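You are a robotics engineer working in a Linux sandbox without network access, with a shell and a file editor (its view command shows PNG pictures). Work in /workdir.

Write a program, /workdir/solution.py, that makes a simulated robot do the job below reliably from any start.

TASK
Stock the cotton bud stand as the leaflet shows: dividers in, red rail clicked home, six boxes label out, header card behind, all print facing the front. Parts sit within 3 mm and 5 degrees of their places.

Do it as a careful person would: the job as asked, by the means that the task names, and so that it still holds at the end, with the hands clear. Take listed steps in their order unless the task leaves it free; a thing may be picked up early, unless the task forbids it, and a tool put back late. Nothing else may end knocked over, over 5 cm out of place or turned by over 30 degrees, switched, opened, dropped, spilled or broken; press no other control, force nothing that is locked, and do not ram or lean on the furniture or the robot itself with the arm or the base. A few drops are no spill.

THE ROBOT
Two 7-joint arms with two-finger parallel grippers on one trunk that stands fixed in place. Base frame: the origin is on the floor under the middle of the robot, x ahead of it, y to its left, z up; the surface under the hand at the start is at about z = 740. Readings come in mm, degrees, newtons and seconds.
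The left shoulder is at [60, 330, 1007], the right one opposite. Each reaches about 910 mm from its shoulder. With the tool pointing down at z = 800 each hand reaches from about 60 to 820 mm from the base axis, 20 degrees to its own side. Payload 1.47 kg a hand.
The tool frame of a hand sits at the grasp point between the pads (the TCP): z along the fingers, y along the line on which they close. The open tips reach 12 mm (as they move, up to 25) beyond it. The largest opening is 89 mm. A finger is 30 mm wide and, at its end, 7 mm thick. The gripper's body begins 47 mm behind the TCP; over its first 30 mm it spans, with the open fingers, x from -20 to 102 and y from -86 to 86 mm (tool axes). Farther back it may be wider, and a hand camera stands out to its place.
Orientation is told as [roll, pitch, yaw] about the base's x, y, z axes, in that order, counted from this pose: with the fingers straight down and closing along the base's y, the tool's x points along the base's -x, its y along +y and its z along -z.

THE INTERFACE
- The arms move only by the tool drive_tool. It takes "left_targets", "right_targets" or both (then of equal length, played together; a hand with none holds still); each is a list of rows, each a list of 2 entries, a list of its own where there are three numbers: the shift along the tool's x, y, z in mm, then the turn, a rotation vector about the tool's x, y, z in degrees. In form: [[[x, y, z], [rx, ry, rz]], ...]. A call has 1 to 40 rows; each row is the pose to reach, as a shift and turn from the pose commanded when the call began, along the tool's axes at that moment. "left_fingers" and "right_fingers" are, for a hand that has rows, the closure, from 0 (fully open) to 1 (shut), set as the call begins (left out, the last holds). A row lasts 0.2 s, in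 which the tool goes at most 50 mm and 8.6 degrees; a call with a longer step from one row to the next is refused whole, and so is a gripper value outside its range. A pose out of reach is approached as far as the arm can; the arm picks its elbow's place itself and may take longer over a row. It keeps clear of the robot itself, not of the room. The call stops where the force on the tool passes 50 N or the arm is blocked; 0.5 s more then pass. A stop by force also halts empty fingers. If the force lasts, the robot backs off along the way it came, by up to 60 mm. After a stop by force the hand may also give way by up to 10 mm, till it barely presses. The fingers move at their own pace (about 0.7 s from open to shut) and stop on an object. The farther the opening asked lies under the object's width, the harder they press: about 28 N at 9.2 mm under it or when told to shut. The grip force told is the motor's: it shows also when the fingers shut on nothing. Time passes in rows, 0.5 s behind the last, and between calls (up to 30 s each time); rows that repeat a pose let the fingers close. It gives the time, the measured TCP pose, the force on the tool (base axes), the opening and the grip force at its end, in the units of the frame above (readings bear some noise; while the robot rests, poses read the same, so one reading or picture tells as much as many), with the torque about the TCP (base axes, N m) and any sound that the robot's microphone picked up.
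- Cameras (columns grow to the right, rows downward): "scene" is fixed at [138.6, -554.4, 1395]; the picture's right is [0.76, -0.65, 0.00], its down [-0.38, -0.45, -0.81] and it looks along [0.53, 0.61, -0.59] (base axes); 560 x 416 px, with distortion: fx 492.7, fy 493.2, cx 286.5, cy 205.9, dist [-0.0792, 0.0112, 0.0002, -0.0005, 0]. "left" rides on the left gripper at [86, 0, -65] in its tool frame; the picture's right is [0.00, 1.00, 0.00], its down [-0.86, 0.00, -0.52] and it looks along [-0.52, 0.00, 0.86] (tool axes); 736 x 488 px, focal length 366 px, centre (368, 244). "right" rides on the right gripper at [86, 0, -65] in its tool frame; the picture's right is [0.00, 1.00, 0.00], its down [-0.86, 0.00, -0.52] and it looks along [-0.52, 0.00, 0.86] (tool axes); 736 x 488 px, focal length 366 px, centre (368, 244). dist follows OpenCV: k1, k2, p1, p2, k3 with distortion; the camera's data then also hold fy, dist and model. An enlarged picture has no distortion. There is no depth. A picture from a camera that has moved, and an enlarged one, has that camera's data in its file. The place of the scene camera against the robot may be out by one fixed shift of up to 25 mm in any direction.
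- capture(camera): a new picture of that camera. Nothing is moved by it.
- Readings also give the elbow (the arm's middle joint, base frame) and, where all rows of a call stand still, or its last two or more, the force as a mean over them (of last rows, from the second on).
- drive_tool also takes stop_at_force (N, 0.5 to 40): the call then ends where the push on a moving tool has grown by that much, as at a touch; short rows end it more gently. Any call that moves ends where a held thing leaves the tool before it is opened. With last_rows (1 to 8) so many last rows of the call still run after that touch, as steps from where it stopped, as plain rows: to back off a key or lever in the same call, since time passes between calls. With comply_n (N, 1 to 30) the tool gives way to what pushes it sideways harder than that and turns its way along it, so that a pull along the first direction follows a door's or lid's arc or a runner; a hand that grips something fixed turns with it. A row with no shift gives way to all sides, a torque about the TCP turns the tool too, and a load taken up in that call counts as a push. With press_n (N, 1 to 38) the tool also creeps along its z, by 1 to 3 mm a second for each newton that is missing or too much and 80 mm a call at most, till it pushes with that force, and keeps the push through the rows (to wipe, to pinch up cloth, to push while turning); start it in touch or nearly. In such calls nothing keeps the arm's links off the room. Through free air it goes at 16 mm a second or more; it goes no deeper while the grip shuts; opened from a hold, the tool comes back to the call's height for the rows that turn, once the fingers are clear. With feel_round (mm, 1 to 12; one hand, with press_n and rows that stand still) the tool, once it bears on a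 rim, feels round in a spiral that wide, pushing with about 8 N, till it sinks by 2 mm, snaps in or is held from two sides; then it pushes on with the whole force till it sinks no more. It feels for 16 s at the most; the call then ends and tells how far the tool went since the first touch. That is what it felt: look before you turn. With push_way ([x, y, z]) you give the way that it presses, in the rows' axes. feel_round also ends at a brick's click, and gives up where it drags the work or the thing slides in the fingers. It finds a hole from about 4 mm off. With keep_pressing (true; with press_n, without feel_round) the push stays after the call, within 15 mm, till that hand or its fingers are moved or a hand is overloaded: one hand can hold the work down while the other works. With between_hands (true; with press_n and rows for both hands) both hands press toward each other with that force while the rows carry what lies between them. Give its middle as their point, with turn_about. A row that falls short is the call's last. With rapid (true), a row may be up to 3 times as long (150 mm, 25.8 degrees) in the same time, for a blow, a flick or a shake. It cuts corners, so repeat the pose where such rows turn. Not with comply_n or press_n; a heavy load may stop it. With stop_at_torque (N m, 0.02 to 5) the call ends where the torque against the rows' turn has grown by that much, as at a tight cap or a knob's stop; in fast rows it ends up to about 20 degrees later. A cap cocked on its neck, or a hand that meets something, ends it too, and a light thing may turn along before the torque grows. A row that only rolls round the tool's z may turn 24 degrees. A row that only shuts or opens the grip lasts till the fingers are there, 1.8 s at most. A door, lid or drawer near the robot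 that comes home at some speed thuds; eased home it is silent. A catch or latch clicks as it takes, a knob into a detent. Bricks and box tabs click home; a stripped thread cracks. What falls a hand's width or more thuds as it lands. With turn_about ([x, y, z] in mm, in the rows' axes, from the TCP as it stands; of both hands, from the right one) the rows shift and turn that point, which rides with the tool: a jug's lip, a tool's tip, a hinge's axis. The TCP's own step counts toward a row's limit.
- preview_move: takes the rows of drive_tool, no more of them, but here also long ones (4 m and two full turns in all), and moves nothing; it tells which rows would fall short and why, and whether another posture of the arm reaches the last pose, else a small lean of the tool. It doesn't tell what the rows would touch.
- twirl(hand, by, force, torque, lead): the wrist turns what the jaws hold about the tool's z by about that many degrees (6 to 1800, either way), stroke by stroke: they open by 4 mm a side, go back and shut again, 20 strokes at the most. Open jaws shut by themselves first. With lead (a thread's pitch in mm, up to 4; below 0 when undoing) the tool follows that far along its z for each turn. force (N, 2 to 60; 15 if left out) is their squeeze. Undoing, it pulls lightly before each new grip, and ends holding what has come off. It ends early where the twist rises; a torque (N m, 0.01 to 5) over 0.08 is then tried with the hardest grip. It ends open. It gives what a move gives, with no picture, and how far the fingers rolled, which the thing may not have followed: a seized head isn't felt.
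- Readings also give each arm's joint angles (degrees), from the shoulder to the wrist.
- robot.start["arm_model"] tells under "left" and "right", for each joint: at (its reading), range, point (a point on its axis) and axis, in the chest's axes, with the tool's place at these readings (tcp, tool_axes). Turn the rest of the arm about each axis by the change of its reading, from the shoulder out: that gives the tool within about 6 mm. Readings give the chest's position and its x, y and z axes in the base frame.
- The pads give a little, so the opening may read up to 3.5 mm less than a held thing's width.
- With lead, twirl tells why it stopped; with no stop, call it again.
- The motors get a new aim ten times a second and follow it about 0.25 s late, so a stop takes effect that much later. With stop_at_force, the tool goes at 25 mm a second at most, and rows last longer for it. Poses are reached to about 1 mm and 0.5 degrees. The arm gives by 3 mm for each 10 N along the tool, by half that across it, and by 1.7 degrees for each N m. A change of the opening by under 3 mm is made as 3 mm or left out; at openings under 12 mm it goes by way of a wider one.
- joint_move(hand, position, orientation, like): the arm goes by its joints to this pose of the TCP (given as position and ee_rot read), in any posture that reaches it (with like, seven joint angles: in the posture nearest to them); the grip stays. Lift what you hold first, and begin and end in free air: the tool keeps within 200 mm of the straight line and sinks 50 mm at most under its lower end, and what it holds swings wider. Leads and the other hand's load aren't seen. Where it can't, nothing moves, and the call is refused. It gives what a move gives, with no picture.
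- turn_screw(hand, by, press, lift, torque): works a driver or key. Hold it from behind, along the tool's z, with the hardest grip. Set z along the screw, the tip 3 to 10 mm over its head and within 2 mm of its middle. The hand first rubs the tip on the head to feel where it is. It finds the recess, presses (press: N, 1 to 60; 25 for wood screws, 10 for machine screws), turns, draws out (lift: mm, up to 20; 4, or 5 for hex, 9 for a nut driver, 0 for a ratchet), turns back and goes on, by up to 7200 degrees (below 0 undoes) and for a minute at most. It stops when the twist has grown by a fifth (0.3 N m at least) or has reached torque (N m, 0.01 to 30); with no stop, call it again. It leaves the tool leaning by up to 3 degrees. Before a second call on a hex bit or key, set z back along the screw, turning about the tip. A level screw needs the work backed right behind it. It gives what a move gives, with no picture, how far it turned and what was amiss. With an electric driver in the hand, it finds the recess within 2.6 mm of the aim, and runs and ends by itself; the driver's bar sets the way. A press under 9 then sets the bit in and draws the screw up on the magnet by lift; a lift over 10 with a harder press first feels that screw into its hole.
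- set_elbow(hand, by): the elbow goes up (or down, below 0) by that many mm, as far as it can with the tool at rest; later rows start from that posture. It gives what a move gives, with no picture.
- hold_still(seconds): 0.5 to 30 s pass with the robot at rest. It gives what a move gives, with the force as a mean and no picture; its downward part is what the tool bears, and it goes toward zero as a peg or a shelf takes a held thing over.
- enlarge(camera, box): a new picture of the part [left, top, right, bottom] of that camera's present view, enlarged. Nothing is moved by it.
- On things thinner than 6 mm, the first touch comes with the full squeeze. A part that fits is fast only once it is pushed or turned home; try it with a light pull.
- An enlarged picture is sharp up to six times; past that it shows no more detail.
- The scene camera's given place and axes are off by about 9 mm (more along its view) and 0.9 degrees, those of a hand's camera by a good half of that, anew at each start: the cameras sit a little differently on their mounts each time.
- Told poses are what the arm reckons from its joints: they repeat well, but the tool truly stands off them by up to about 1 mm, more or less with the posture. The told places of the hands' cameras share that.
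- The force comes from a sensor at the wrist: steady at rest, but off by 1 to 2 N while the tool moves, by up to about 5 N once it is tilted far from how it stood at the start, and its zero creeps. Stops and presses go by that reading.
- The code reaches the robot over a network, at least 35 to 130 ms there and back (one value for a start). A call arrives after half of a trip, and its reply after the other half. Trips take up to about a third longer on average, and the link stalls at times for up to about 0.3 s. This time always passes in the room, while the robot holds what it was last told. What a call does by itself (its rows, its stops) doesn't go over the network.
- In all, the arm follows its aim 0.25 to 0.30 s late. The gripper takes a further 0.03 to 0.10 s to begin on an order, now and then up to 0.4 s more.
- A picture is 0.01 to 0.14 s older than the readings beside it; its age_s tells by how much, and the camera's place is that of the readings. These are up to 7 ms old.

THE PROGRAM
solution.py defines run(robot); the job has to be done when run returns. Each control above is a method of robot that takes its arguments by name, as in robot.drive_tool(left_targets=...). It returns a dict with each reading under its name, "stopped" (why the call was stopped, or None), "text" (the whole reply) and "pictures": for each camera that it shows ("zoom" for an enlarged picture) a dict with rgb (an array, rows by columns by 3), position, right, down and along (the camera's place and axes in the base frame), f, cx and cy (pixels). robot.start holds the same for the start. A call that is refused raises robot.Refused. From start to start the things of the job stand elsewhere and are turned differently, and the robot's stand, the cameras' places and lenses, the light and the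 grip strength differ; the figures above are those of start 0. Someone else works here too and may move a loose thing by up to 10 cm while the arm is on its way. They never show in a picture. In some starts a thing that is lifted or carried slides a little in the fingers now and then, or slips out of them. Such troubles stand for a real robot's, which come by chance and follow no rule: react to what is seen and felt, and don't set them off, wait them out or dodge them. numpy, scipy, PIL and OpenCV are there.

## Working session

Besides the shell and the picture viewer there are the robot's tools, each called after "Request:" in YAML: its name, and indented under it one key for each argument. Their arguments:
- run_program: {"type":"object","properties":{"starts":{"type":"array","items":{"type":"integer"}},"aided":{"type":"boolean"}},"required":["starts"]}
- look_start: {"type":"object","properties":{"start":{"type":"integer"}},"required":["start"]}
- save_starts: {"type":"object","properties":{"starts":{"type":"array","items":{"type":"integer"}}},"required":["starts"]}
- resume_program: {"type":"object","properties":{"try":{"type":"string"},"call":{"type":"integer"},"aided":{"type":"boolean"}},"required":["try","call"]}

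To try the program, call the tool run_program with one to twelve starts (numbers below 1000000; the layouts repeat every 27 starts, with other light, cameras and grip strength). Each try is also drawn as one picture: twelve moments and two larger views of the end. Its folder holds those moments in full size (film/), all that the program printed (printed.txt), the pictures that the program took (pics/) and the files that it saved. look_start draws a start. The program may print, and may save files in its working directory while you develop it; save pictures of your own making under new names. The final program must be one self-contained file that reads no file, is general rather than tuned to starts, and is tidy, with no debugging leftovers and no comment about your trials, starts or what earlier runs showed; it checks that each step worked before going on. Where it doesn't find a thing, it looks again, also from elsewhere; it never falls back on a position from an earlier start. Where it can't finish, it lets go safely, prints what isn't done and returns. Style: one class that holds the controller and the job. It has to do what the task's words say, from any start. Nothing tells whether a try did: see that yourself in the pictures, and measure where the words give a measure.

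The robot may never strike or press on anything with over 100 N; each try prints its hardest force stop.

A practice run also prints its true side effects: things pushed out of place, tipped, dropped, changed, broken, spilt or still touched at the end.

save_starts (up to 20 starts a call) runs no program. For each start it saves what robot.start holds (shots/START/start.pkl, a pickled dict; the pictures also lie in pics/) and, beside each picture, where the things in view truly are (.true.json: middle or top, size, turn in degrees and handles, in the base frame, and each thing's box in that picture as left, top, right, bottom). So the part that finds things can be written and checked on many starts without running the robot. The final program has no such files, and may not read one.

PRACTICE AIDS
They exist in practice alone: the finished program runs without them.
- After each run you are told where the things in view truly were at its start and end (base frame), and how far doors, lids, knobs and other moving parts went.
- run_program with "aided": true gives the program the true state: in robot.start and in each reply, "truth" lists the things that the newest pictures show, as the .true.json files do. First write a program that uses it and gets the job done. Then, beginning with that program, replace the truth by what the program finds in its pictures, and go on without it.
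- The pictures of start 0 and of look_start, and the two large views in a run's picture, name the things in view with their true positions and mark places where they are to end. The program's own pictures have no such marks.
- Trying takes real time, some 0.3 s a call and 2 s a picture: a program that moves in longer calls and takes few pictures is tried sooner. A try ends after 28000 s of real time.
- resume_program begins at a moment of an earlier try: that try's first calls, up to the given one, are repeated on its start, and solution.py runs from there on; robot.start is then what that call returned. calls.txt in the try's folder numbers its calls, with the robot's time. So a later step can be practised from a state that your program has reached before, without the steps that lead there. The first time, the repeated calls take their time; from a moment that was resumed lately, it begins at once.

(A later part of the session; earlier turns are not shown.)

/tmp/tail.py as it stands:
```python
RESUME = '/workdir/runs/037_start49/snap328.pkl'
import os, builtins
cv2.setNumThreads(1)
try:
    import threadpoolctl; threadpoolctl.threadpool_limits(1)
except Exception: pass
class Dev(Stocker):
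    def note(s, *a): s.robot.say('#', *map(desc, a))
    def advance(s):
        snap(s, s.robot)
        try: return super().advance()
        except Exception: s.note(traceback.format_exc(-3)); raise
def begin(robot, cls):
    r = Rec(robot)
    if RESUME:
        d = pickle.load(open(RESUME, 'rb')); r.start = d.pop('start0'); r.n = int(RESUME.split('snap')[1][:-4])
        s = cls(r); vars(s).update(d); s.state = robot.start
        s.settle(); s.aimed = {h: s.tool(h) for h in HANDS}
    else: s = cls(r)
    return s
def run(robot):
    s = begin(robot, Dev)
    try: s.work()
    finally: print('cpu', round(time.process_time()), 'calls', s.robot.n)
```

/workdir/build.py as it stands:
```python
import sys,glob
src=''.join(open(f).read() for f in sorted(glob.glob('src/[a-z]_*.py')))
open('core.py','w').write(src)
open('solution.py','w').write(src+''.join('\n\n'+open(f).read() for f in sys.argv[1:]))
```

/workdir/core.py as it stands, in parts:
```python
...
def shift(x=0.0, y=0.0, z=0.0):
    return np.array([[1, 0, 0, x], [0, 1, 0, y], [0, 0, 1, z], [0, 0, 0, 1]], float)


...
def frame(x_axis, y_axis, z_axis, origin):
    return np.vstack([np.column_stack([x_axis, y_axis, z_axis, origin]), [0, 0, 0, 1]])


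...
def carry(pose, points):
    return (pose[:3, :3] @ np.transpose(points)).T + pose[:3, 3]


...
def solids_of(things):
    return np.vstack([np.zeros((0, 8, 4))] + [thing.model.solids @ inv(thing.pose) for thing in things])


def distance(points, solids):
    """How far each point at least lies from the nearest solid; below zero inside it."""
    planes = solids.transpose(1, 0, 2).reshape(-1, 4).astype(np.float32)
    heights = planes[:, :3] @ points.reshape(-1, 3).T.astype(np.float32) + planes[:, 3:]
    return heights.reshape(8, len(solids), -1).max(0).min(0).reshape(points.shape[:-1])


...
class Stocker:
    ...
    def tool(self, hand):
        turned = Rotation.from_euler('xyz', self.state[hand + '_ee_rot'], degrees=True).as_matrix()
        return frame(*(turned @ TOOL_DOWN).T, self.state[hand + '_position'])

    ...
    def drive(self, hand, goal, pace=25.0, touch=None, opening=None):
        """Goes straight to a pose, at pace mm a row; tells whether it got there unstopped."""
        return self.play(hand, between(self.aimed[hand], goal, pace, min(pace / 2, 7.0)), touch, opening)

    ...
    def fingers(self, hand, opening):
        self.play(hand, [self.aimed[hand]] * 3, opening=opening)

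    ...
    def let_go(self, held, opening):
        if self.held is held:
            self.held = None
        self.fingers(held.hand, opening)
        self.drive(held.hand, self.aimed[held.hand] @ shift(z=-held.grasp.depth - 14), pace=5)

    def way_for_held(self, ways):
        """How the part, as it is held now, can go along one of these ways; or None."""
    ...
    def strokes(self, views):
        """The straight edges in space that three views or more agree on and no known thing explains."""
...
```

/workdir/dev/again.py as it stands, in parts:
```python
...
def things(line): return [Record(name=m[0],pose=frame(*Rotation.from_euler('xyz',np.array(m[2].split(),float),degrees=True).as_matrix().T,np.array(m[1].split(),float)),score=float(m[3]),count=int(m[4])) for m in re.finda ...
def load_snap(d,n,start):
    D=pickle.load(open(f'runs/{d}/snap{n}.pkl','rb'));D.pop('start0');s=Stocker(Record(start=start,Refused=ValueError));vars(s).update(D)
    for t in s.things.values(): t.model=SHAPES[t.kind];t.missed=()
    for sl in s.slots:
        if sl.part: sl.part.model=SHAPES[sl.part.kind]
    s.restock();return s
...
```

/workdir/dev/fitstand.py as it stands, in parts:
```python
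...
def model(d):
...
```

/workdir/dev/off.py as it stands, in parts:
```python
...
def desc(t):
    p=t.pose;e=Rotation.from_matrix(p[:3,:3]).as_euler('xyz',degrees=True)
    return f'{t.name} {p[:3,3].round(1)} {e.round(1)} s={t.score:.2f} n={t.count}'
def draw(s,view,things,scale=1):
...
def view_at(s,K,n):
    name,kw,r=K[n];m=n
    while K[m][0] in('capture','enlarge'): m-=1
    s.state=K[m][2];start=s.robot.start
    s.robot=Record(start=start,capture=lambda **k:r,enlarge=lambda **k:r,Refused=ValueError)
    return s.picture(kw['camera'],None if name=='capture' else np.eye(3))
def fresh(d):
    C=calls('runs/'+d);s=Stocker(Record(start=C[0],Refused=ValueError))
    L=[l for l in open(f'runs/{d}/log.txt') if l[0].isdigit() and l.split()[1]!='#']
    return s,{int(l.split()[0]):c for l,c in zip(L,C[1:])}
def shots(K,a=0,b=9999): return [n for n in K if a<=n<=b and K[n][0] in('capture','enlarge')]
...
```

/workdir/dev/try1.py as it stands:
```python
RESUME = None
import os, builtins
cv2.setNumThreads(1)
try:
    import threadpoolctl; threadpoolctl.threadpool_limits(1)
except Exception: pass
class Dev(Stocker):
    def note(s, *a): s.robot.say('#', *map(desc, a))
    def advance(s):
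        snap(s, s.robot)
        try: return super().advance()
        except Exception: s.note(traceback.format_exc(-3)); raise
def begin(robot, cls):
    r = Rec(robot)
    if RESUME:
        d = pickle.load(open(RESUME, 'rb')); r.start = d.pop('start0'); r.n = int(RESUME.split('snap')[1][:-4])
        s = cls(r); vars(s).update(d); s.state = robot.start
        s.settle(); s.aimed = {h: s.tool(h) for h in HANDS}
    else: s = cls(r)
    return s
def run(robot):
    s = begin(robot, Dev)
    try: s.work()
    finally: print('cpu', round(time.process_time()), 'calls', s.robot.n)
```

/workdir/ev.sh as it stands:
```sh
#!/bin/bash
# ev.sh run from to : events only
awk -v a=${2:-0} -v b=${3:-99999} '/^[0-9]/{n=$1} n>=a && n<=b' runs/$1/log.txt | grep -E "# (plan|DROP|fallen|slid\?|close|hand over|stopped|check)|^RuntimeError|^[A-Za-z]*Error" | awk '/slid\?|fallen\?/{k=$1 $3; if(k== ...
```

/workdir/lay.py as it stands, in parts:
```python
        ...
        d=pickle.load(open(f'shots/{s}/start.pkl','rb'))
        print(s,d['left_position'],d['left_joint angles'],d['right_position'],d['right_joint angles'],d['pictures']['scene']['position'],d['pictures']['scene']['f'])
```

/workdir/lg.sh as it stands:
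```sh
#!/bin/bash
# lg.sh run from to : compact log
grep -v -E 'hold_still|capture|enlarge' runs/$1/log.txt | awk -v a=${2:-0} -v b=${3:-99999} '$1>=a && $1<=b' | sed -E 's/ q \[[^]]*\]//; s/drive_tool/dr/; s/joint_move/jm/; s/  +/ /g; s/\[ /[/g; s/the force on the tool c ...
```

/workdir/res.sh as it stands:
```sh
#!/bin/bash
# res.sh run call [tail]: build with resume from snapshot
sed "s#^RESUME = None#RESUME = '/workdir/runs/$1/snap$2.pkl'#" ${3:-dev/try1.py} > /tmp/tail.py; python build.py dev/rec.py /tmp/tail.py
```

Request:
resume_program:
  try: "037_start45"
  call: 317
  aided: true

```text
start 45: the program ran to its end; ended at 757 s after 94 calls; force stops 0; side effects: none; picture: runs/039_start45/film.png
truly, at the start (base frame, mm): cotton bud stand middle [672.0, 44.0, 780.0], turned -89.0 degrees; lane divider middle [687.0, 461.0, 798.0], turned 11.0 degrees; lane divider middle [716.0, -351.0, 798.0], turned -20.0 degrees; header card middle [679.0, 500.0, 841.0], turned 11.0 degrees; new bud box middle [470.0, 319.0, 778.0], turned -103.0 degrees; new bud box middle [562.0, 306.0, 778.0], turned 100.0 degrees; new bud box middle [813.0, 284.0, 778.0], turned -90.0 degrees; new bud box middle [456.0, -219.0, 778.0], turned 99.0 degrees; new bud box middle [587.0, -232.0, 778.0], turned -89.0 degrees; new bud box middle [711.0, -213.0, 778.0], turned -84.0 degrees; price rail middle [516.0, 39.0, 761.0], turned -99.0 degrees; rail rest middle [516.0, 39.0, 747.0], turned -99.0 degrees; almond tester middle [520.0, -485.0, 792.0], turned -10.0 degrees; divider rest middle [716.0, -351.0, 755.0], turned -20.0 degrees; wild fig tester middle [605.0, -475.0, 792.0], turned -78.0 degrees
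truly, at the end (base frame, mm): cotton bud stand middle [672.0, 44.0, 780.0], turned -89.0 degrees; lane divider middle [669.0, 101.0, 799.0], turned 1.0 degrees; lane divider middle [670.0, -13.0, 799.0], turned 1.0 degrees; header card middle [741.0, 44.0, 871.0], turned -89.0 degrees; new bud box middle [696.0, 44.0, 844.0], turned -89.0 degrees; new bud box middle [695.0, 160.0, 844.0], turned -89.0 degrees; new bud box middle [630.0, -72.0, 796.0], turned -89.0 degrees; new bud box middle [629.0, 44.0, 796.0], turned -89.0 degrees; new bud box middle [698.0, -70.0, 844.0], turned -89.0 degrees; new bud box middle [625.0, 159.0, 796.0], turned -89.0 degrees; price rail middle [601.0, 43.0, 762.0], turned -89.0 degrees; almond tester middle [520.0, -485.0, 792.0], turned -10.0 degrees
The stand is stocked.
cpu 26 calls 411
```

```bash
cd /workdir && W=150 ./lg.sh 039_start45 327 342; ./res.sh 037_start49 328
```

```text
327 # close look [box 4 [812.3 284. 740.6] [-0.2 0. -90.1] s=0.86 n=190]
328 dr left t 597.0 [801.1, 284.1, 861.9] [-10.1, 0.0, 89.8] F [-0.2, -0.1, -0.3] w 64.8 0.0 
329 dr left t 601.1 [813.0, 283.7, 798.2] [-10.0, 0.0, 89.8] F [-0.6, 0.1, -0.1] w 64.8 0.0 
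330 dr left t 602.7 [813.4, 283.7, 800.9] [-10.2, 0.0, 89.8] F [-0.7, -0.4, 3.1] w 44.0 16.0 
331 dr left t 604.5 [812.5, 284.3, 812.2] [-10.1, 0.0, 89.8] F [-0.6, 0.1, -1.1] w 43.2 16.1 
332 dr left t 613.0 [662.4, 314.5, 940.1] [-10.0, 0.1, 89.8] F [-0.5, 0.2, -1.0] w 43.2 16.2 
333 dr left t 617.4 [389.3, 70.2, 850.5] [-1.4, -0.2, 90.7] F [-0.8, 0.2, -0.7] w 43.2 16.6 
334 dr left t 619.0 [359.6, 39.9, 818.8] [-1.4, -0.1, 90.6] F [-0.5, 0.0, -1.0] w 43.2 16.7 
335 dr left t 622.3 [360.7, 39.8, 799.1] [-1.4, 0.0, 90.7] F [-0.8, 0.1, 0.7] w 43.2 16.8 stopped in row 13 (left hand): TOUCH
336 dr left t 624.0 [360.0, 40.3, 799.1] [-1.4, 0.0, 90.7] F [-0.2, 0.0, 0.4] w 60.5 0.1 
337 dr left t 627.0 [358.6, 40.2, 855.1] [-1.4, 0.0, 90.7] F [-0.4, -0.4, -0.5] w 60.5 0.1 
337 # plan box 4 left 3.82 18 43 [0. 0. 81.44 180. 0. 0. ]
338 dr left t 632.5 [358.7, 40.3, 854.8] [-1.4, 0.0, 90.7] F [-0.4, -0.3, -0.1] w 65.6 0.0 
339 dr left t 633.6 [358.7, 40.4, 871.0] [-1.4, 0.0, 90.6] F [-0.3, 0.1, -0.4] w 65.6 0.1 
340 jm left t 634.8 [360.5, 39.8, 861.9] [0.0, 0.1, 90.7] F [-0.6, -0.2, 0.1] w 65.6 0.0 
342 # close look [box 4 [360.9 40.1 740.4] [0. -0. -89.3] s=0.93 n=161]
```

Request:
resume_program:
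  try: "037_start49"
  call: 328
  aided: true

```text
start 49: the program ran to its end; ended at 772 s after 100 calls; force stops 0; side effects: none; picture: runs/040_start49/film.png
truly, at the start (base frame, mm): cotton bud stand middle [689.0, 96.0, 780.0], turned -87.0 degrees; lane divider middle [735.0, 459.0, 798.0], turned 2.0 degrees; lane divider middle [737.0, -276.0, 798.0], turned 6.0 degrees; header card middle [733.0, 499.0, 841.0], turned 2.0 degrees; new bud box middle [433.0, 285.0, 778.0], turned 82.0 degrees; new bud box middle [668.0, 351.0, 778.0], turned 99.0 degrees; new bud box middle [772.0, 360.0, 778.0], turned -91.0 degrees; new bud box middle [557.0, -161.0, 778.0], turned 79.0 degrees; new bud box middle [640.0, -166.0, 778.0], turned -75.0 degrees; new bud box middle [794.0, -160.0, 778.0], turned -63.0 degrees; price rail middle [526.0, 96.0, 761.0], turned -84.0 degrees; rail rest middle [526.0, 96.0, 747.0], turned -84.0 degrees; almond tester middle [570.0, -435.0, 792.0], turned -10.0 degrees; wild fig tester middle [655.0, -425.0, 792.0], turned -78.0 degrees; divider rest middle [737.0, -276.0, 755.0], turned 6.0 degrees
truly, at the end (base frame, mm): cotton bud stand middle [688.0, 96.0, 780.0], turned -86.0 degrees; lane divider middle [683.0, 153.0, 799.0], turned 4.0 degrees; lane divider middle [690.0, 38.0, 799.0], turned 4.0 degrees; header card middle [760.0, 100.0, 871.0], turned -86.0 degrees; new bud box middle [713.0, 97.0, 844.0], turned -86.0 degrees; new bud box middle [705.0, 212.0, 844.0], turned -86.0 degrees; new bud box middle [635.0, 208.0, 796.0], turned -86.0 degrees; new bud box middle [643.0, 93.0, 796.0], turned -86.0 degrees; new bud box middle [719.0, -18.0, 844.0], turned -86.0 degrees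; new bud box middle [652.0, -22.0, 796.0], turned -86.0 degrees; price rail middle [618.0, 91.0, 762.0], turned -86.0 degrees; almond tester middle [570.0, -435.0, 792.0], turned -10.0 degrees
The stand is stocked.
cpu 15 calls 428
```

```bash
cd /workdir && W=150 ./lg.sh 040_start49 339 354
```

```text
339 # close look [box 3 [793.5 -160.4 740.7] [-0.1 -0. -63.4] s=0.94 n=153]
340 dr right t 597.2 [779.7, -156.9, 861.0] [-10.0, -0.1, 116.7] F [0.0, -0.7, -0.8] w 64.7 0.0 
341 dr right t 601.2 [789.5, -152.4, 798.4] [-10.0, -0.1, 116.7] F [-0.1, -0.4, -0.8] w 64.7 0.1 
342 dr right t 602.9 [789.8, -152.2, 799.7] [-10.0, -0.1, 116.7] F [-0.4, -1.0, 2.3] w 44.1 15.8 
343 dr right t 604.6 [789.8, -151.9, 811.9] [-10.0, -0.1, 116.7] F [-0.2, -0.6, -1.9] w 43.2 15.6 
344 dr right t 608.5 [655.7, -151.9, 875.5] [-10.0, -0.1, 116.8] F [-0.1, -0.5, -1.6] w 43.2 15.5 
345 dr right t 613.1 [359.2, 108.6, 818.8] [-1.6, -0.2, 93.9] F [0.2, -0.8, -1.3] w 43.2 16.0 
346 dr right t 616.4 [359.4, 109.4, 798.5] [-1.6, -0.2, 93.9] F [0.0, -0.5, -0.7] w 43.2 16.0 stopped in row 13 (right hand): TOUCH
347 dr right t 617.9 [359.8, 108.5, 798.7] [-1.5, -0.2, 93.9] F [-0.1, -0.5, -0.3] w 60.3 0.0 
348 dr right t 620.9 [358.1, 108.5, 854.1] [-1.5, -0.2, 93.9] F [0.0, -0.5, -0.7] w 60.3 0.0 
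348 # plan box 3 left 3.82 18 43 [0. 0. 81.44 180. 0. 0. ]
349 dr right t 625.0 [358.0, 108.3, 870.0] [-1.6, -0.2, 93.9] F [0.0, -0.7, -0.5] w 60.3 0.1 
350 jm right t 627.5 [518.4, -162.9, 1088.7] [12.6, -24.7, 40.8] F [-0.2, -0.4, -1.4] w 60.3 0.1 
351 dr right t 629.7 [518.3, -164.5, 1089.6] [12.7, -24.7, 40.5] F [-0.1, -0.3, -1.4] w 88.4 0.1 
352 dr left t 631.2 [538.5, 344.1, 1073.2] [-20.0, -22.4, -32.5] F [-0.7, 0.5, -0.6] w 64.7 0.0 
353 jm left t 633.7 [476.8, 200.8, 954.1] [9.5, -9.7, -148.1] F [0.0, -0.1, -0.6] w 64.7 0.1 
354 jm left t 636.2 [360.0, 100.1, 860.8] [-0.1, 0.1, 93.7] F [0.3, 0.0, -0.8] w 64.7 0.1 
```

```bash
cd /workdir && for s in 43 44 50 40; do echo == $s; cat runs/037_start$s/printed.txt | head; done; echo; ./ev.sh 037_start44 | tail -16; echo; grep -n -B6 "did not get through" runs/037_start50/log.txt | head -5 | cut -c1-100; n=$(grep -m1 "# Traceback" runs/037_start50/log.txt | cut -d' ' -f1); W=200 ./lg.sh 037_start50 $((n-8)) $((n+2))
```

```text
== 43
Setback: not all boxes are to be seen.
The stand is stocked.
cpu 133 calls 432
== 44
Setback: the box 5 is not where it was.
Setback: the card does not sit in its place.
The stand is stocked.
cpu 142 calls 464
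== 50
Setback: the left hand did not get through.
The stand is stocked.
cpu 104 calls 411
== 40
Setback: the box 5 slipped out of the fingers.
Setback: the right hand did not get through.
Setback: the box 5 is not where it was.
Setback: the box 5 is not to be found.
Setback: the box 5 is not to be found.
Setback: the box 6 is not where it was.
The stand is stocked.
cpu 146 calls 587

371 # stopped 1.0 [-0.07 1.38 4.81 10.35 0.21 -0.07]
376 # check [box 1 [616.6 -124.2 758.6] [0.2 -0.2 -89.5] s=0.88 n=368] [0.45 -1.37 0.47 0.08 0.02 0.06] 3.0
376 # plan card left 3.99 42 4 [-3.23 0. 176.64 169.14 0. 61.56]
386 # close look [card [750. 396. 772.1] [-0.6 -14.9 -28.5] s=0.76 n=70] [card rest [646. 429.6 739.5] [0.1 -0.1 -28.6] s=0.87 n=33]
414 # stopped 30.53 [-3.29 -1.02 30.52 -0.02 -0.06 0.11]
430 # stopped 1.28 [0.59 1.78 1.3 1.05 -0.02 -0.01]
435 # check [card [731.5 -7.9 778.8] [0.7 1.2 -89.2] s=0.54 n=120] [0.84 0.05 3.1 0.88 1.16 0.11] 0.0
!! the card does not sit in its place
457 # check [card [732.3 -8.2 775.5] [1.5 -0.1 -89.4] s=0.86 n=352] [1.14 0.6 -0.46 1.38 -0. 0.02] 0.02
462 # check [box 6 [686.1 -8.2 806.6] [0. -0.2 -89.5] s=0.82 n=348] [0.08 1.04 0.73 0.06 0.02 -0.09] 2.88
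462 # check [box 3 [684.9 106.8 806.1] [0. -0.1 -89.3] s=0.84 n=274] [0.24 0.95 0.53 0.07 0.05 0.17] 2.35
462 # check [box 4 [686.8 -123.7 807. ] [0. -0.1 -89.4] s=0.87 n=408] [0.54 0.54 0.82 0.05 0.07 0.07] 3.6
462 # check [box 5 [616.9 -8.8 758.7] [0.2 -0.1 -89.3] s=0.92 n=428] [-0.14 0.39 0.78 0.23 0.08 0.08] 4.0
462 # check [box 2 [613.9 106. 758.5] [0.1 -0.2 -89.4] s=0.95 n=390] [0.12 -1.5 0.96 0.12 -0.01 0.03] 3.95
462 # check [box 1 [615.8 -124.4 759.3] [-0.1 -0.2 -89.3] s=0.90 n=390] [0.37 -1.85 1.07 -0.11 -0.06 0.1 ] 4.0
462 # check [card [731.7 -8.4 775.2] [1.1 0.2 -89.3] s=0.92 n=59] [0.68 0.2 -0.65 1.09 0.39 0.16] 0.0

208-    self.move(hand, pose, pace=12)
209-    ~~~~~~~~~^^^^^^^^^^^^^^^^^^^^^
210-  File "solution.py", line 472, in move
211-    self.arrive(hand, goal, self.drive(hand, goal, pace, touch, opening))
212-    ~~~~~~~~~~~^^^^^^^^^^^^^^^^^^^^^^^^^^^^^^^^^^^^^^^^^^^^^^^^^^^^^^^^^^
166 dr left t 288.6 [622.9, 109.6, 788.0] [0.3, -0.1, 88.3] F [-2.5, -0.8, 0.0] w 6.1 27.0 stopped in row 14 (left hand): TOUCH
167 dr left t 290.0 [622.9, 109.6, 788.0] [0.3, -0.1, 88.3] F [-2.4, -1.1, 0.2] w 6.1 27.7 stopped in row 4 (left hand): TOUCH
168 dr left t 291.4 [624.0, 111.8, 788.0] [0.3, 0.5, 88.3] F [-0.4, 1.2, 0.0] w 20.0 0.0 
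169 dr left t 293.3 [623.6, 112.0, 817.1] [0.3, 0.5, 88.3] F [-0.6, 1.7, -0.6] w 20.0 0.1 
172 # stand 14 [stand [692.5 107.8 740.2] [-0.1 0.1 -91.4] s=0.88 n=607] [-0.72 0.69 -0.64 0.02 0.18 -0.19]
172 # check [rail [622.1 109.5 745.7] [-0.8 -0.2 -91.5] s=0.81 n=124] [-0.14 -0.02 -0.7 -0.75 -0.23 -0.08] 0.0
173 dr left t 297.1 [623.8, 111.8, 817.1] [0.3, 0.5, 88.3] F [-0.5, 1.7, -0.4] w 0.0 23.1 
174 dr left t 298.4 [595.0, 115.5, 832.3] [0.1, 1.1, 88.3] F [-0.2, 1.8, 0.2] w 0.0 22.3 
174 # Traceback (most recent call last):
176 dr left t 303.5 [595.1, 114.9, 893.2] [0.1, 0.9, 88.2] F [-0.4, 1.3, -0.2] w 0.0 22.8 
```

```bash
cd /workdir && cat > t6.py <<'E'
from dev.again import *
s0,K=fresh('037_start50')
for n in (167,168,169,173,174):
    print(n,K[n][1] if n==174 else '',K[n][2]['text'][:330].replace('\n',' | '),K[n][2]['left_joint angles'],K[n][2]['left_elbow'],K[n][2]['right_elbow'])
E
export OMP_NUM_THREADS=1 OPENBLAS_NUM_THREADS=1; python t6.py; ./ev.sh 037_start40 240 420
```

```text
167  time_s: 290.0 | left_position: [622.9, 109.6, 788.0] | left_ee_rot: [0.3, -0.1, 88.3] | left_wrist_force: [-2.4, -1.1, 0.2] | left_ft_torque: [0.07, -0.01, 0.02] | left_grip_width: 6.1 | left_grip_force: 27.7 | left_joint angles: [22.0, 38.2, -0.8, 93.4, 0.8, 48.7, -70.8] | left_elbow: [267.1, 247.1, 1204.9] | right_position: [532.5, -141.3, 1073 [22.0, 38.2, -0.8, 93.4, 0.8, 48.7, -70.8] [267.1, 247.1, 1204.9] [74.9, -329.1, 1304.0]
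168  time_s: 291.4 | left_position: [624.0, 111.8, 788.0] | left_ee_rot: [0.3, 0.5, 88.3] | left_wrist_force: [-0.4, 1.2, 0.0] | left_mean force: [-0.49, 0.91, 0.06] | left_ft_torque: [-0.16, -0.07, -0.01] | left_grip_width: 20.0 | left_grip_force: 0.0 | left_joint angles: [21.4, 38.1, -0.5, 93.6, 1.2, 48.5, -71.5] | left_elbow: [267.0, 249.1, 1205.4] [21.4, 38.1, -0.5, 93.6, 1.2, 48.5, -71.5] [267.0, 249.1, 1205.4] [74.9, -329.1, 1304.0]
169  time_s: 293.3 | left_position: [623.6, 112.0, 817.1] | left_ee_rot: [0.3, 0.5, 88.3] | left_wrist_force: [-0.6, 1.7, -0.6] | left_ft_torque: [-0.24, -0.08, -0.01] | left_grip_width: 20.0 | left_grip_force: 0.1 | left_joint angles: [21.3, 35.3, -0.4, 93.0, 1.0, 51.8, -71.4] | left_elbow: [257.9, 253.1, 1216.1] | right_position: [532.6, -141.2, 107 [21.3, 35.3, -0.4, 93.0, 1.0, 51.8, -71.4] [257.9, 253.1, 1216.1] [74.9, -329.1, 1304.0]
173  time_s: 297.1 | left_position: [623.8, 111.8, 817.1] | left_ee_rot: [0.3, 0.5, 88.3] | left_wrist_force: [-0.5, 1.7, -0.4] | left_mean force: [-0.44, 1.66, -0.4] | left_ft_torque: [-0.25, -0.07, -0.01] | left_grip_width: 0.0 | left_grip_force: 23.1 | left_joint angles: [21.3, 35.4, -0.4, 92.9, 1.0, 51.9, -71.4] | left_elbow: [258.0, 253.0, 1215.1 [21.3, 35.4, -0.4, 92.9, 1.0, 51.9, -71.4] [258.0, 253.0, 1215.1] [74.9, -329.1, 1304.0]
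174 {'left_targets': [[[-0.7685519774835541, 9.80046110029025, -5.3142386808532365], [-4.9431429845090094e-17, 0.1999972584492976, 0.0010471927662845325]], [[-1.5371039549670797, 19.600922200580612, -10.628477361706473], [-4.820952568300364e-17, 0.399994516896617, 0.0020943855325585743]], [[-2.305655932450634, 29.401383300870975, -15.942716042559596], [-7.701469357563463e-17, 0.5999917753459654, 0.0031415782988432426]]]} time_s: 298.4 | left_position: [595.0, 115.5, 832.3] | left_ee_rot: [0.1, 1.1, 88.3] | left_wrist_force: [-0.2, 1.8, 0.2] | left_ft_torque: [-0.23, -0.05, -0.02] | left_grip_width: 0.0 | left_grip_force: 22.3 | left_joint angles: [21.4, 28.7, 0.1, 101.1, 1.3, 50.0, -71.1] | left_elbow: [234.0, 262.1, 1239.0] | right_position: [532.6, -141.2, 1073 [21.4, 28.7, 0.1, 101.1, 1.3, 50.0, -71.1] [234.0, 262.1, 1239.0] [74.9, -329.1, 1304.0]
243 # close look [box 5 [432.4 104.8 761.7] [90.5 -0. -73.4] s=0.57 n=164]
252 # plan box 5 right 3.13 42 43 [2.41 0. 61.68 0. -140. 0. ]
!! the right hand did not get through
257 # plan box 5 right 3.25 42 43 [2.41 0. 61.68 169.14 0. -61.56]
264 # close look [box 5 [359. 58.1 793.5] [94.9 -90. -3.2] s=0.00 n=155]
!! the box 5 is not where it was
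290 # slid? [box 5 [507.9 111.4 739.9] [-0.2 -0. 93.9] s=0.31 n=1408]
290 # fallen? [box 5 [326.1 -111.6 795.7] [-37. -89. 133.9] s=0.53 n=882]
!! the box 5 is not to be found
314 # slid? [box 5 [497.7 -4.4 739.3] [0. 0. -85.7] s=0.29 n=1462]
314 # fallen? [box 5 [321.2 -118.9 792.5] [88.5 -88.8 8.6] s=0.44 n=984]
!! the box 5 is not to be found
337 # slid? [box 5 [509.6 87.6 739.6] [-0. 0. 94.2] s=0.38 n=873]
337 # fallen? [box 5 [334. -118. 792.7] [-63.3 -89.7 160.4] s=0.79 n=863]
337 # plan box 5 right 3.12 42 43 [2.41 0. 61.68 0. -140. 0. ]
345 # close look [box 5 [341.2 -116.8 793.3] [-62.8 -89.8 154.8] s=0.83 n=173]
361 # stopped 1.16 [-0.27 0.31 1.15 0.04 -0.2 -0.16]
366 # check [box 5 [701.5 16. 806.9] [0.1 -0.2 -88.8] s=0.87 n=345] [-0.22 -0.41 0.79 -0.06 -0.2 -0.28] 2.38
366 # plan box 6 left 0.92 42 43 [0. 0. 57.44 180. 0. 0. ]
374 # close look [box 6 [611.4 263.2 739.6] [-0.3 0. 93.3] s=0.12 n=161]
!! the box 6 is not where it was
398 # slid? [box 6 [506.9 277.8 740.3] [0. -0.1 101.2] s=0.86 n=1482]
398 # plan box 1 left 0.89 42 43 [0. 0. 57.44 180. 0. 0. ]
404 # close look [box 1 [754.1 303.4 740.5] [-0. 0. -107.8] s=0.86 n=161]
419 # stopped 0.96 [-0.2 0.16 0.96 -0.25 0.19 -0.09]
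```

```bash
cd /workdir && python - <<'E'
from dev.sub import *
sub('f','''        self.fingers(held.hand, opening)
        self.drive(held.hand, self.aimed[held.hand] @ shift(z=-held.grasp.depth - 14), pace=5)
''','''        self.fingers(held.hand, opening)
        self.aimed[held.hand] = self.tool(held.hand)
        self.drive(held.hand, self.aimed[held.hand] @ shift(z=-held.grasp.depth - 14), pace=5)
''')
E
./res.sh 036_start32 417
```

```text
(no output)
```

Request:
resume_program:
  try: "036_start32"
  call: 417
  aided: true

```text
start 32: the program ran to its end; ended at 1040 s after 156 calls; force stops 0; side effects: none; picture: runs/041_start32/film.png
truly, at the start (base frame, mm): cotton bud stand middle [655.0, 134.0, 780.0], turned -95.0 degrees; lane divider middle [649.0, 548.0, 798.0], turned -4.0 degrees; lane divider middle [725.0, -267.0, 798.0], turned -20.0 degrees; header card middle [652.0, 588.0, 841.0], turned -4.0 degrees; new bud box middle [526.0, 424.0, 778.0], turned -106.0 degrees; new bud box middle [619.0, 440.0, 778.0], turned 65.0 degrees; new bud box middle [802.0, 391.0, 778.0], turned -85.0 degrees; new bud box middle [477.0, -121.0, 778.0], turned 59.0 degrees; new bud box middle [615.0, -123.0, 778.0], turned -106.0 degrees; new bud box middle [709.0, -141.0, 778.0], turned -68.0 degrees; price rail middle [517.0, 140.0, 761.0], turned -89.0 degrees; rail rest middle [517.0, 140.0, 747.0], turned -89.0 degrees
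truly, at the end (base frame, mm): cotton bud stand middle [655.0, 134.0, 780.0], turned -95.0 degrees; lane divider middle [659.0, 191.0, 798.0], turned -6.0 degrees; lane divider middle [648.0, 78.0, 799.0], turned -5.0 degrees; header card middle [725.0, 128.0, 871.0], turned -95.0 degrees; new bud box middle [680.0, 132.0, 844.0], turned -95.0 degrees; new bud box middle [690.0, 247.0, 844.0], turned -95.0 degrees; new bud box middle [600.0, 25.0, 796.0], turned -95.0 degrees; new bud box middle [621.0, 251.0, 796.0], turned -97.0 degrees; new bud box middle [669.0, 17.0, 844.0], turned -95.0 degrees; new bud box middle [610.0, 138.0, 796.0], turned -95.0 degrees; price rail middle [585.0, 141.0, 762.0], turned -95.0 degrees; almond tester middle [520.0, -385.0, 792.0], turned -10.0 degrees; wild fig tester middle [605.0, -375.0, 792.0], turned -78.0 degrees; almond ticket middle [480.0, -535.0, 771.0], turned -90.0 degrees
The stand is stocked.
cpu 25 calls 573
```

```bash
cd /workdir && ./ev.sh 041_start32 | head -14; ./res.sh 037_start49 368
```

```text
451 # slid? [box 5 [674. 408.1 739.8] [-0.3 0.1 -54.1] s=0.37 n=1445]
451 # fallen? [box 5 [638.9 383.7 761.9] [-90.4 -0. -54. ] s=0.87 n=1314]
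451 # plan box 5 left 8.43 34 76 [3.71 -8.9 38. -84.92 35.18 -35.18]
459 # close look [box 5 [638.8 384.2 762.2] [-90.5 -0. -54.2] s=0.70 n=164]
469 # plan box 5 left 7.61 15 43 [-20.98 0. 83.26 173.87 0. 46.59]
476 # close look [box 5 [358.7 102.7 793.5] [-59.4 90. 27.2] s=0.72 n=120]
496 # stopped 1.25 [0.34 1.23 5.03 10.01 -0.12 0.06]
501 # check [box 5 [599.5 24.1 758.8] [0. -0.3 -94.6] s=0.84 n=388] [-0.63 -1.17 0.8 -0.05 -0.25 0.57] 2.99
501 # plan card left 3.05 42 4 [-4.87 0. 173.78 176.69 0. 34.35]
511 # close look [card [759.2 579.5 771.8] [-0.4 -14.6 -3.1] s=0.74 n=91] [card rest [650.2 564.8 739.7] [0.1 -0. -3.2] s=0.89 n=52]
534 # stopped 34.48 [2.02 0.27 34.69 0.05 -1.96 0.11]
546 # stopped 35.25 [0.85 -0.41 35.44 -0.13 -1.81 0.15]
559 # stopped 3.26 [-0.55 1.29 3.33 0.84 -0.61 -0.24]
564 # check [card [725.2 127.6 776.4] [0.4 -0.2 -95.2] s=0.88 n=149] [-0.15 -0.48 0.06 0.36 -0.15 -0.08] 0.0
```

Request:
resume_program:
  try: "037_start49"
  call: 368
  aided: true

```text
start 49: the program ran to its end; ended at 878 s after 128 calls; force stops 0; side effects: none; picture: runs/042_start49/film.png
truly, at the start (base frame, mm): cotton bud stand middle [689.0, 96.0, 780.0], turned -87.0 degrees; lane divider middle [735.0, 459.0, 798.0], turned 2.0 degrees; lane divider middle [737.0, -276.0, 798.0], turned 6.0 degrees; header card middle [733.0, 499.0, 841.0], turned 2.0 degrees; new bud box middle [433.0, 285.0, 778.0], turned 82.0 degrees; new bud box middle [668.0, 351.0, 778.0], turned 99.0 degrees; new bud box middle [772.0, 360.0, 778.0], turned -91.0 degrees; new bud box middle [557.0, -161.0, 778.0], turned 79.0 degrees; new bud box middle [640.0, -166.0, 778.0], turned -75.0 degrees; new bud box middle [794.0, -160.0, 778.0],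 turned -63.0 degrees; price rail middle [526.0, 96.0, 761.0], turned -84.0 degrees; rail rest middle [526.0, 96.0, 747.0], turned -84.0 degrees; almond tester middle [570.0, -435.0, 792.0], turned -10.0 degrees; wild fig tester middle [655.0, -425.0, 792.0], turned -78.0 degrees; divider rest middle [737.0, -276.0, 755.0], turned 6.0 degrees
truly, at the end (base frame, mm): cotton bud stand middle [688.0, 96.0, 780.0], turned -86.0 degrees; lane divider middle [683.0, 152.0, 799.0], turned 4.0 degrees; lane divider middle [690.0, 38.0, 799.0], turned 4.0 degrees; header card middle [816.0, 503.0, 863.0], turned 3.0 degrees; new bud box middle [713.0, 97.0, 844.0], turned -86.0 degrees; new bud box middle [706.0, 212.0, 844.0], turned -86.0 degrees; new bud box middle [635.0, 208.0, 796.0], turned -86.0 degrees; new bud box middle [643.0, 93.0, 796.0], turned -86.0 degrees; new bud box middle [719.0, -18.0, 844.0], turned -86.0 degrees; new bud box middle [888.0, -104.0, 763.0], turned -62.0 degrees; price rail middle [618.0, 91.0, 762.0], turned -86.0 degrees; almond tester middle [570.0, -435.0, 792.0], turned -10.0 degrees
Setback: the box 3 is not to be found.
Setback: the box 3 is not to be found.
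Setback: the box 3 is not to be found.
Setback: the box 3 is not to be found.
Setback: the box 3 is not to be found.
Setback: the box 3 is not to be found.
Not done: box, card
cpu 40 calls 496
```

```bash
cd /workdir && ./ev.sh 042_start49 | head -24
```

```text
392 # slid? [box 3 [713.7 -22.3 739.6] [0. -0. 93.7] s=0.45 n=423]
392 # fallen? [box 3 [761.4 -8.4 945.1] [-124.4 -1.2 93.1] s=0.34 n=1007]
!! the box 3 is not to be found
417 # slid? [box 3 [713.1 -21.8 739.6] [0. 0. -86.3] s=0.43 n=559]
417 # fallen? [box 3 [635.7 28.8 855.7] [94. -10.8 -179.7] s=0.38 n=918]
!! the box 3 is not to be found
437 # slid? [box 3 [720.4 -23. 740. ] [0. 0. 90.8] s=0.44 n=4]
437 # fallen? [box 3 [663. 97.2 851.7] [95.6 2.5 -86. ] s=0.43 n=1060]
!! the box 3 is not to be found
459 # slid? [box 3 [717.3 -21.6 740.1] [-0. -0. -86.5] s=0.74 n=72]
459 # fallen? [box 3 [654. -514.9 793.3] [89.2 0.1 0.2] s=0.31 n=611]
!! the box 3 is not to be found
479 # slid? [box 3 [749.7 -24.6 739.5] [-0. -0. 97.1] s=0.52 n=348]
479 # fallen? [box 3 [643.3 -141.1 912.5] [-88.9 -75.2 3.4] s=0.26 n=751]
!! the box 3 is not to be found
494 # slid? [box 3 [719.1 -23.1 740. ] [0. 0. 94.1] s=0.74 n=38]
494 # fallen? [box 3 [927.3 -144.1 761.4] [88.1 1.4 -151.5] s=0.44 n=860]
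!! the box 3 is not to be found
```

```bash
cd /workdir && sed -n 1,60p dev/off.py; cat t4.py | head -30
```

```text
import sys,time,pickle;sys.path.insert(0,'.')
from core import *
np.set_printoptions(precision=2,suppress=True,linewidth=200)
def calls(d):
    f=open(d+'/calls.pkl','rb');out=[]
    while True:
        try: out.append(pickle.load(f))
        except EOFError: return out
def alltruth(C):
    T={}
    for c in [C[0]]+[c[2] for c in C[1:]]:
        for t in (c.get('truth') if isinstance(c,dict) else None) or []: T[t['name'],tuple(t['centre'])]=t
    return list(T.values())
def load(d):
    C=calls(d);s=Stocker(Record(start=C[0],Refused=ValueError));V,s.white,_=pickle.load(open(d+'/views.pkl','rb'))
    V=[Record(**dict(v,image=(v['image']/s.white[v['hand']]).astype('f4'))) for v in V]
    return s,V,alltruth(C)
def desc(t):
    p=t.pose;e=Rotation.from_matrix(p[:3,:3]).as_euler('xyz',degrees=True)
    return f'{t.name} {p[:3,3].round(1)} {e.round(1)} s={t.score:.2f} n={t.count}'
def draw(s,view,things,scale=1):
    im=np.clip(view.image*s.white[view.hand],0,255).astype('u1')[:,:,::-1].copy();im=cv2.resize(im,None,fx=scale,fy=scale,interpolation=cv2.INTER_CUBIC)
    sol=np.vstack([solids_of(things),view.hands])
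    for t in things:
        seen=s.sight(t,view,sol);k=s.framed(view,seen.pixels)
        if not k.any(): continue
        seen=Record(**{a:b[k] for a,b in vars(seen).items()});o,w=s.match(view,seen,2)
        for p,g in zip(seen.pixels,(np.abs(o)<1)&(w>.02)): cv2.circle(im,tuple(((p+.5)*scale-.5).round().astype(int).tolist()),1 if scale>1 else 0,(0,255,0) if g else (0,0,255),-1)
    return im
def restore(d,snapfile,base=None):
    """a Stocker as in a snapshot, and the calls by their number"""
    C=calls('runs/'+d);D=pickle.load(open('runs/'+snapfile,'rb'));s=Stocker(Record(start=D.pop('start0'),Refused=ValueError));vars(s).update(D)
    first=int(open(f'runs/{d}/log.txt').readline().split()[0])
    L=[l for l in open(f'runs/{d}/log.txt') if l[0].isdigit() and l.split()[1]!='#']
    return s,{int(l.split()[0]):c for l,c in zip(L,C[1:])}
def view_at(s,K,n):
    name,kw,r=K[n];m=n
    while K[m][0] in('capture','enlarge'): m-=1
    s.state=K[m][2];start=s.robot.start
    s.robot=Record(start=start,capture=lambda **k:r,enlarge=lambda **k:r,Refused=ValueError)
    return s.picture(kw['camera'],None if name=='capture' else np.eye(3))
def fresh(d):
    C=calls('runs/'+d);s=Stocker(Record(start=C[0],Refused=ValueError))
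    L=[l for l in open(f'runs/{d}/log.txt') if l[0].isdigit() and l.split()[1]!='#']
    return s,{int(l.split()[0]):c for l,c in zip(L,C[1:])}
def shots(K,a=0,b=9999): return [n for n in K if a<=n<=b and K[n][0] in('capture','enlarge')]
import glob
def drops(): return sorted(glob.glob('runs/*/drop*.pkl'),key=lambda f:(f.split('/')[1],int(f.split('drop')[1][:-4])))
def drop(f):
    D=pickle.load(open(f.replace('drop','snap'),'rb'));s=Stocker(Record(start=D.pop('start0'),Refused=ValueError));vars(s).update(D)
    V,name,T=pickle.load(open(f,'rb'))
    for v in V: v.image=v.image.astype('f4')
    for t in s.things.values(): t.model=SHAPES[t.kind];t.sought=0;t.missed=()
    for sl in s.slots:
        if sl.part: sl.part.model=SHAPES[sl.part.kind]
    s.restock()
    return s,V,s.things[name],T
def rgb(s,v): return np.clip(v.image*s.white[v.hand],0,255).astype('u1')[:,:,::-1].copy()
from dev.mock import *
for i in map(int,sys.argv[1:]):
    f=drops()[i];s,V,p,T=drop(f)
    try: p.pose=pickle.load(open(f'/tmp/pose{i}.pkl','rb'));s.lay(p,p.pose)
    except FileNotFoundError:
        s.lay(p,p.pose);p.lost=True;s.sort_out(p,V);pickle.dump(p.pose,open(f'/tmp/pose{i}.pkl','wb'))
    s.slots=[Record(**dict(vars(a),part=b.part,sits=b.sits)) for a,b in zip(s.places(),s.slots)]
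    s.things={k:t for k,t in s.things.items() if t is p or t.kind!='box' or p.kind!='box'}
    s.things.pop("left divider",0) if i==6 else 0
    out=mock(s);t0=time.time();slot=next(sl for sl in s.slots if sl.kind==p.kind and sl.sits is None);s.setbacks=3
    try: s.fill(slot)
    except RuntimeError as e: out.append(f'FAIL {e}')
    print(i,f't{time.time()-t0:.0f}',' | '.join(out),flush=True)
```

```bash
cd /workdir && cat > t6.py <<'E'
from dev.again import *
d='037_start49';s0,K=fresh(d);s=load_snap(d,368,s0.robot.start)
V=[view_at(s,K,n) for n in shots(K,369,390)]
p=s.things['box 3'];p.pose=frame(*Rotation.from_euler('xyz',[-89.1,1.2,-61.6],degrees=True).as_matrix().T,[854,-122,763.3])
print(desc(s.things['leaflet']),len(V),[v.camera[:3,3].round() for v in V])
ims=[cv2.resize(draw(s,v,[p,s.things['leaflet']]),None,fx=.6,fy=.6,interpolation=cv2.INTER_AREA) for v in V]
while len(ims)<6: ims.append(0*ims[0])
cv2.imwrite('o.png',np.vstack([np.hstack(ims[:3]),np.hstack(ims[3:])]))
L=s.strokes(V);print(len(L));near=[l for l in L if np.abs(distance(l,solids_of([p]))).max()<5];print(np.round(near))
print(distance(carry(p.pose,p.model.corners),solids_of([s.things['leaflet']])))
E
export OMP_NUM_THREADS=1 OPENBLAS_NUM_THREADS=1; python t6.py
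```

```text
leaflet [936.2 153.  740.3] [ -0.   -0.  -92.1] s=0.93 n=148 6 [array([ 624.,    4., 1133.]), array([ 606.,  -71., 1130.]), array([ 609., -292., 1124.]), array([ 747., -381., 1131.]), array([ 720., -297., 1144.]), array([ 623., -203., 1193.])]
63
[[[ 884. -168.  781.]
  [ 945. -134.  784.]]]
[ 23.09 -16.22  21.16  -3.67 114.5   75.97 113.35  74.83]
```

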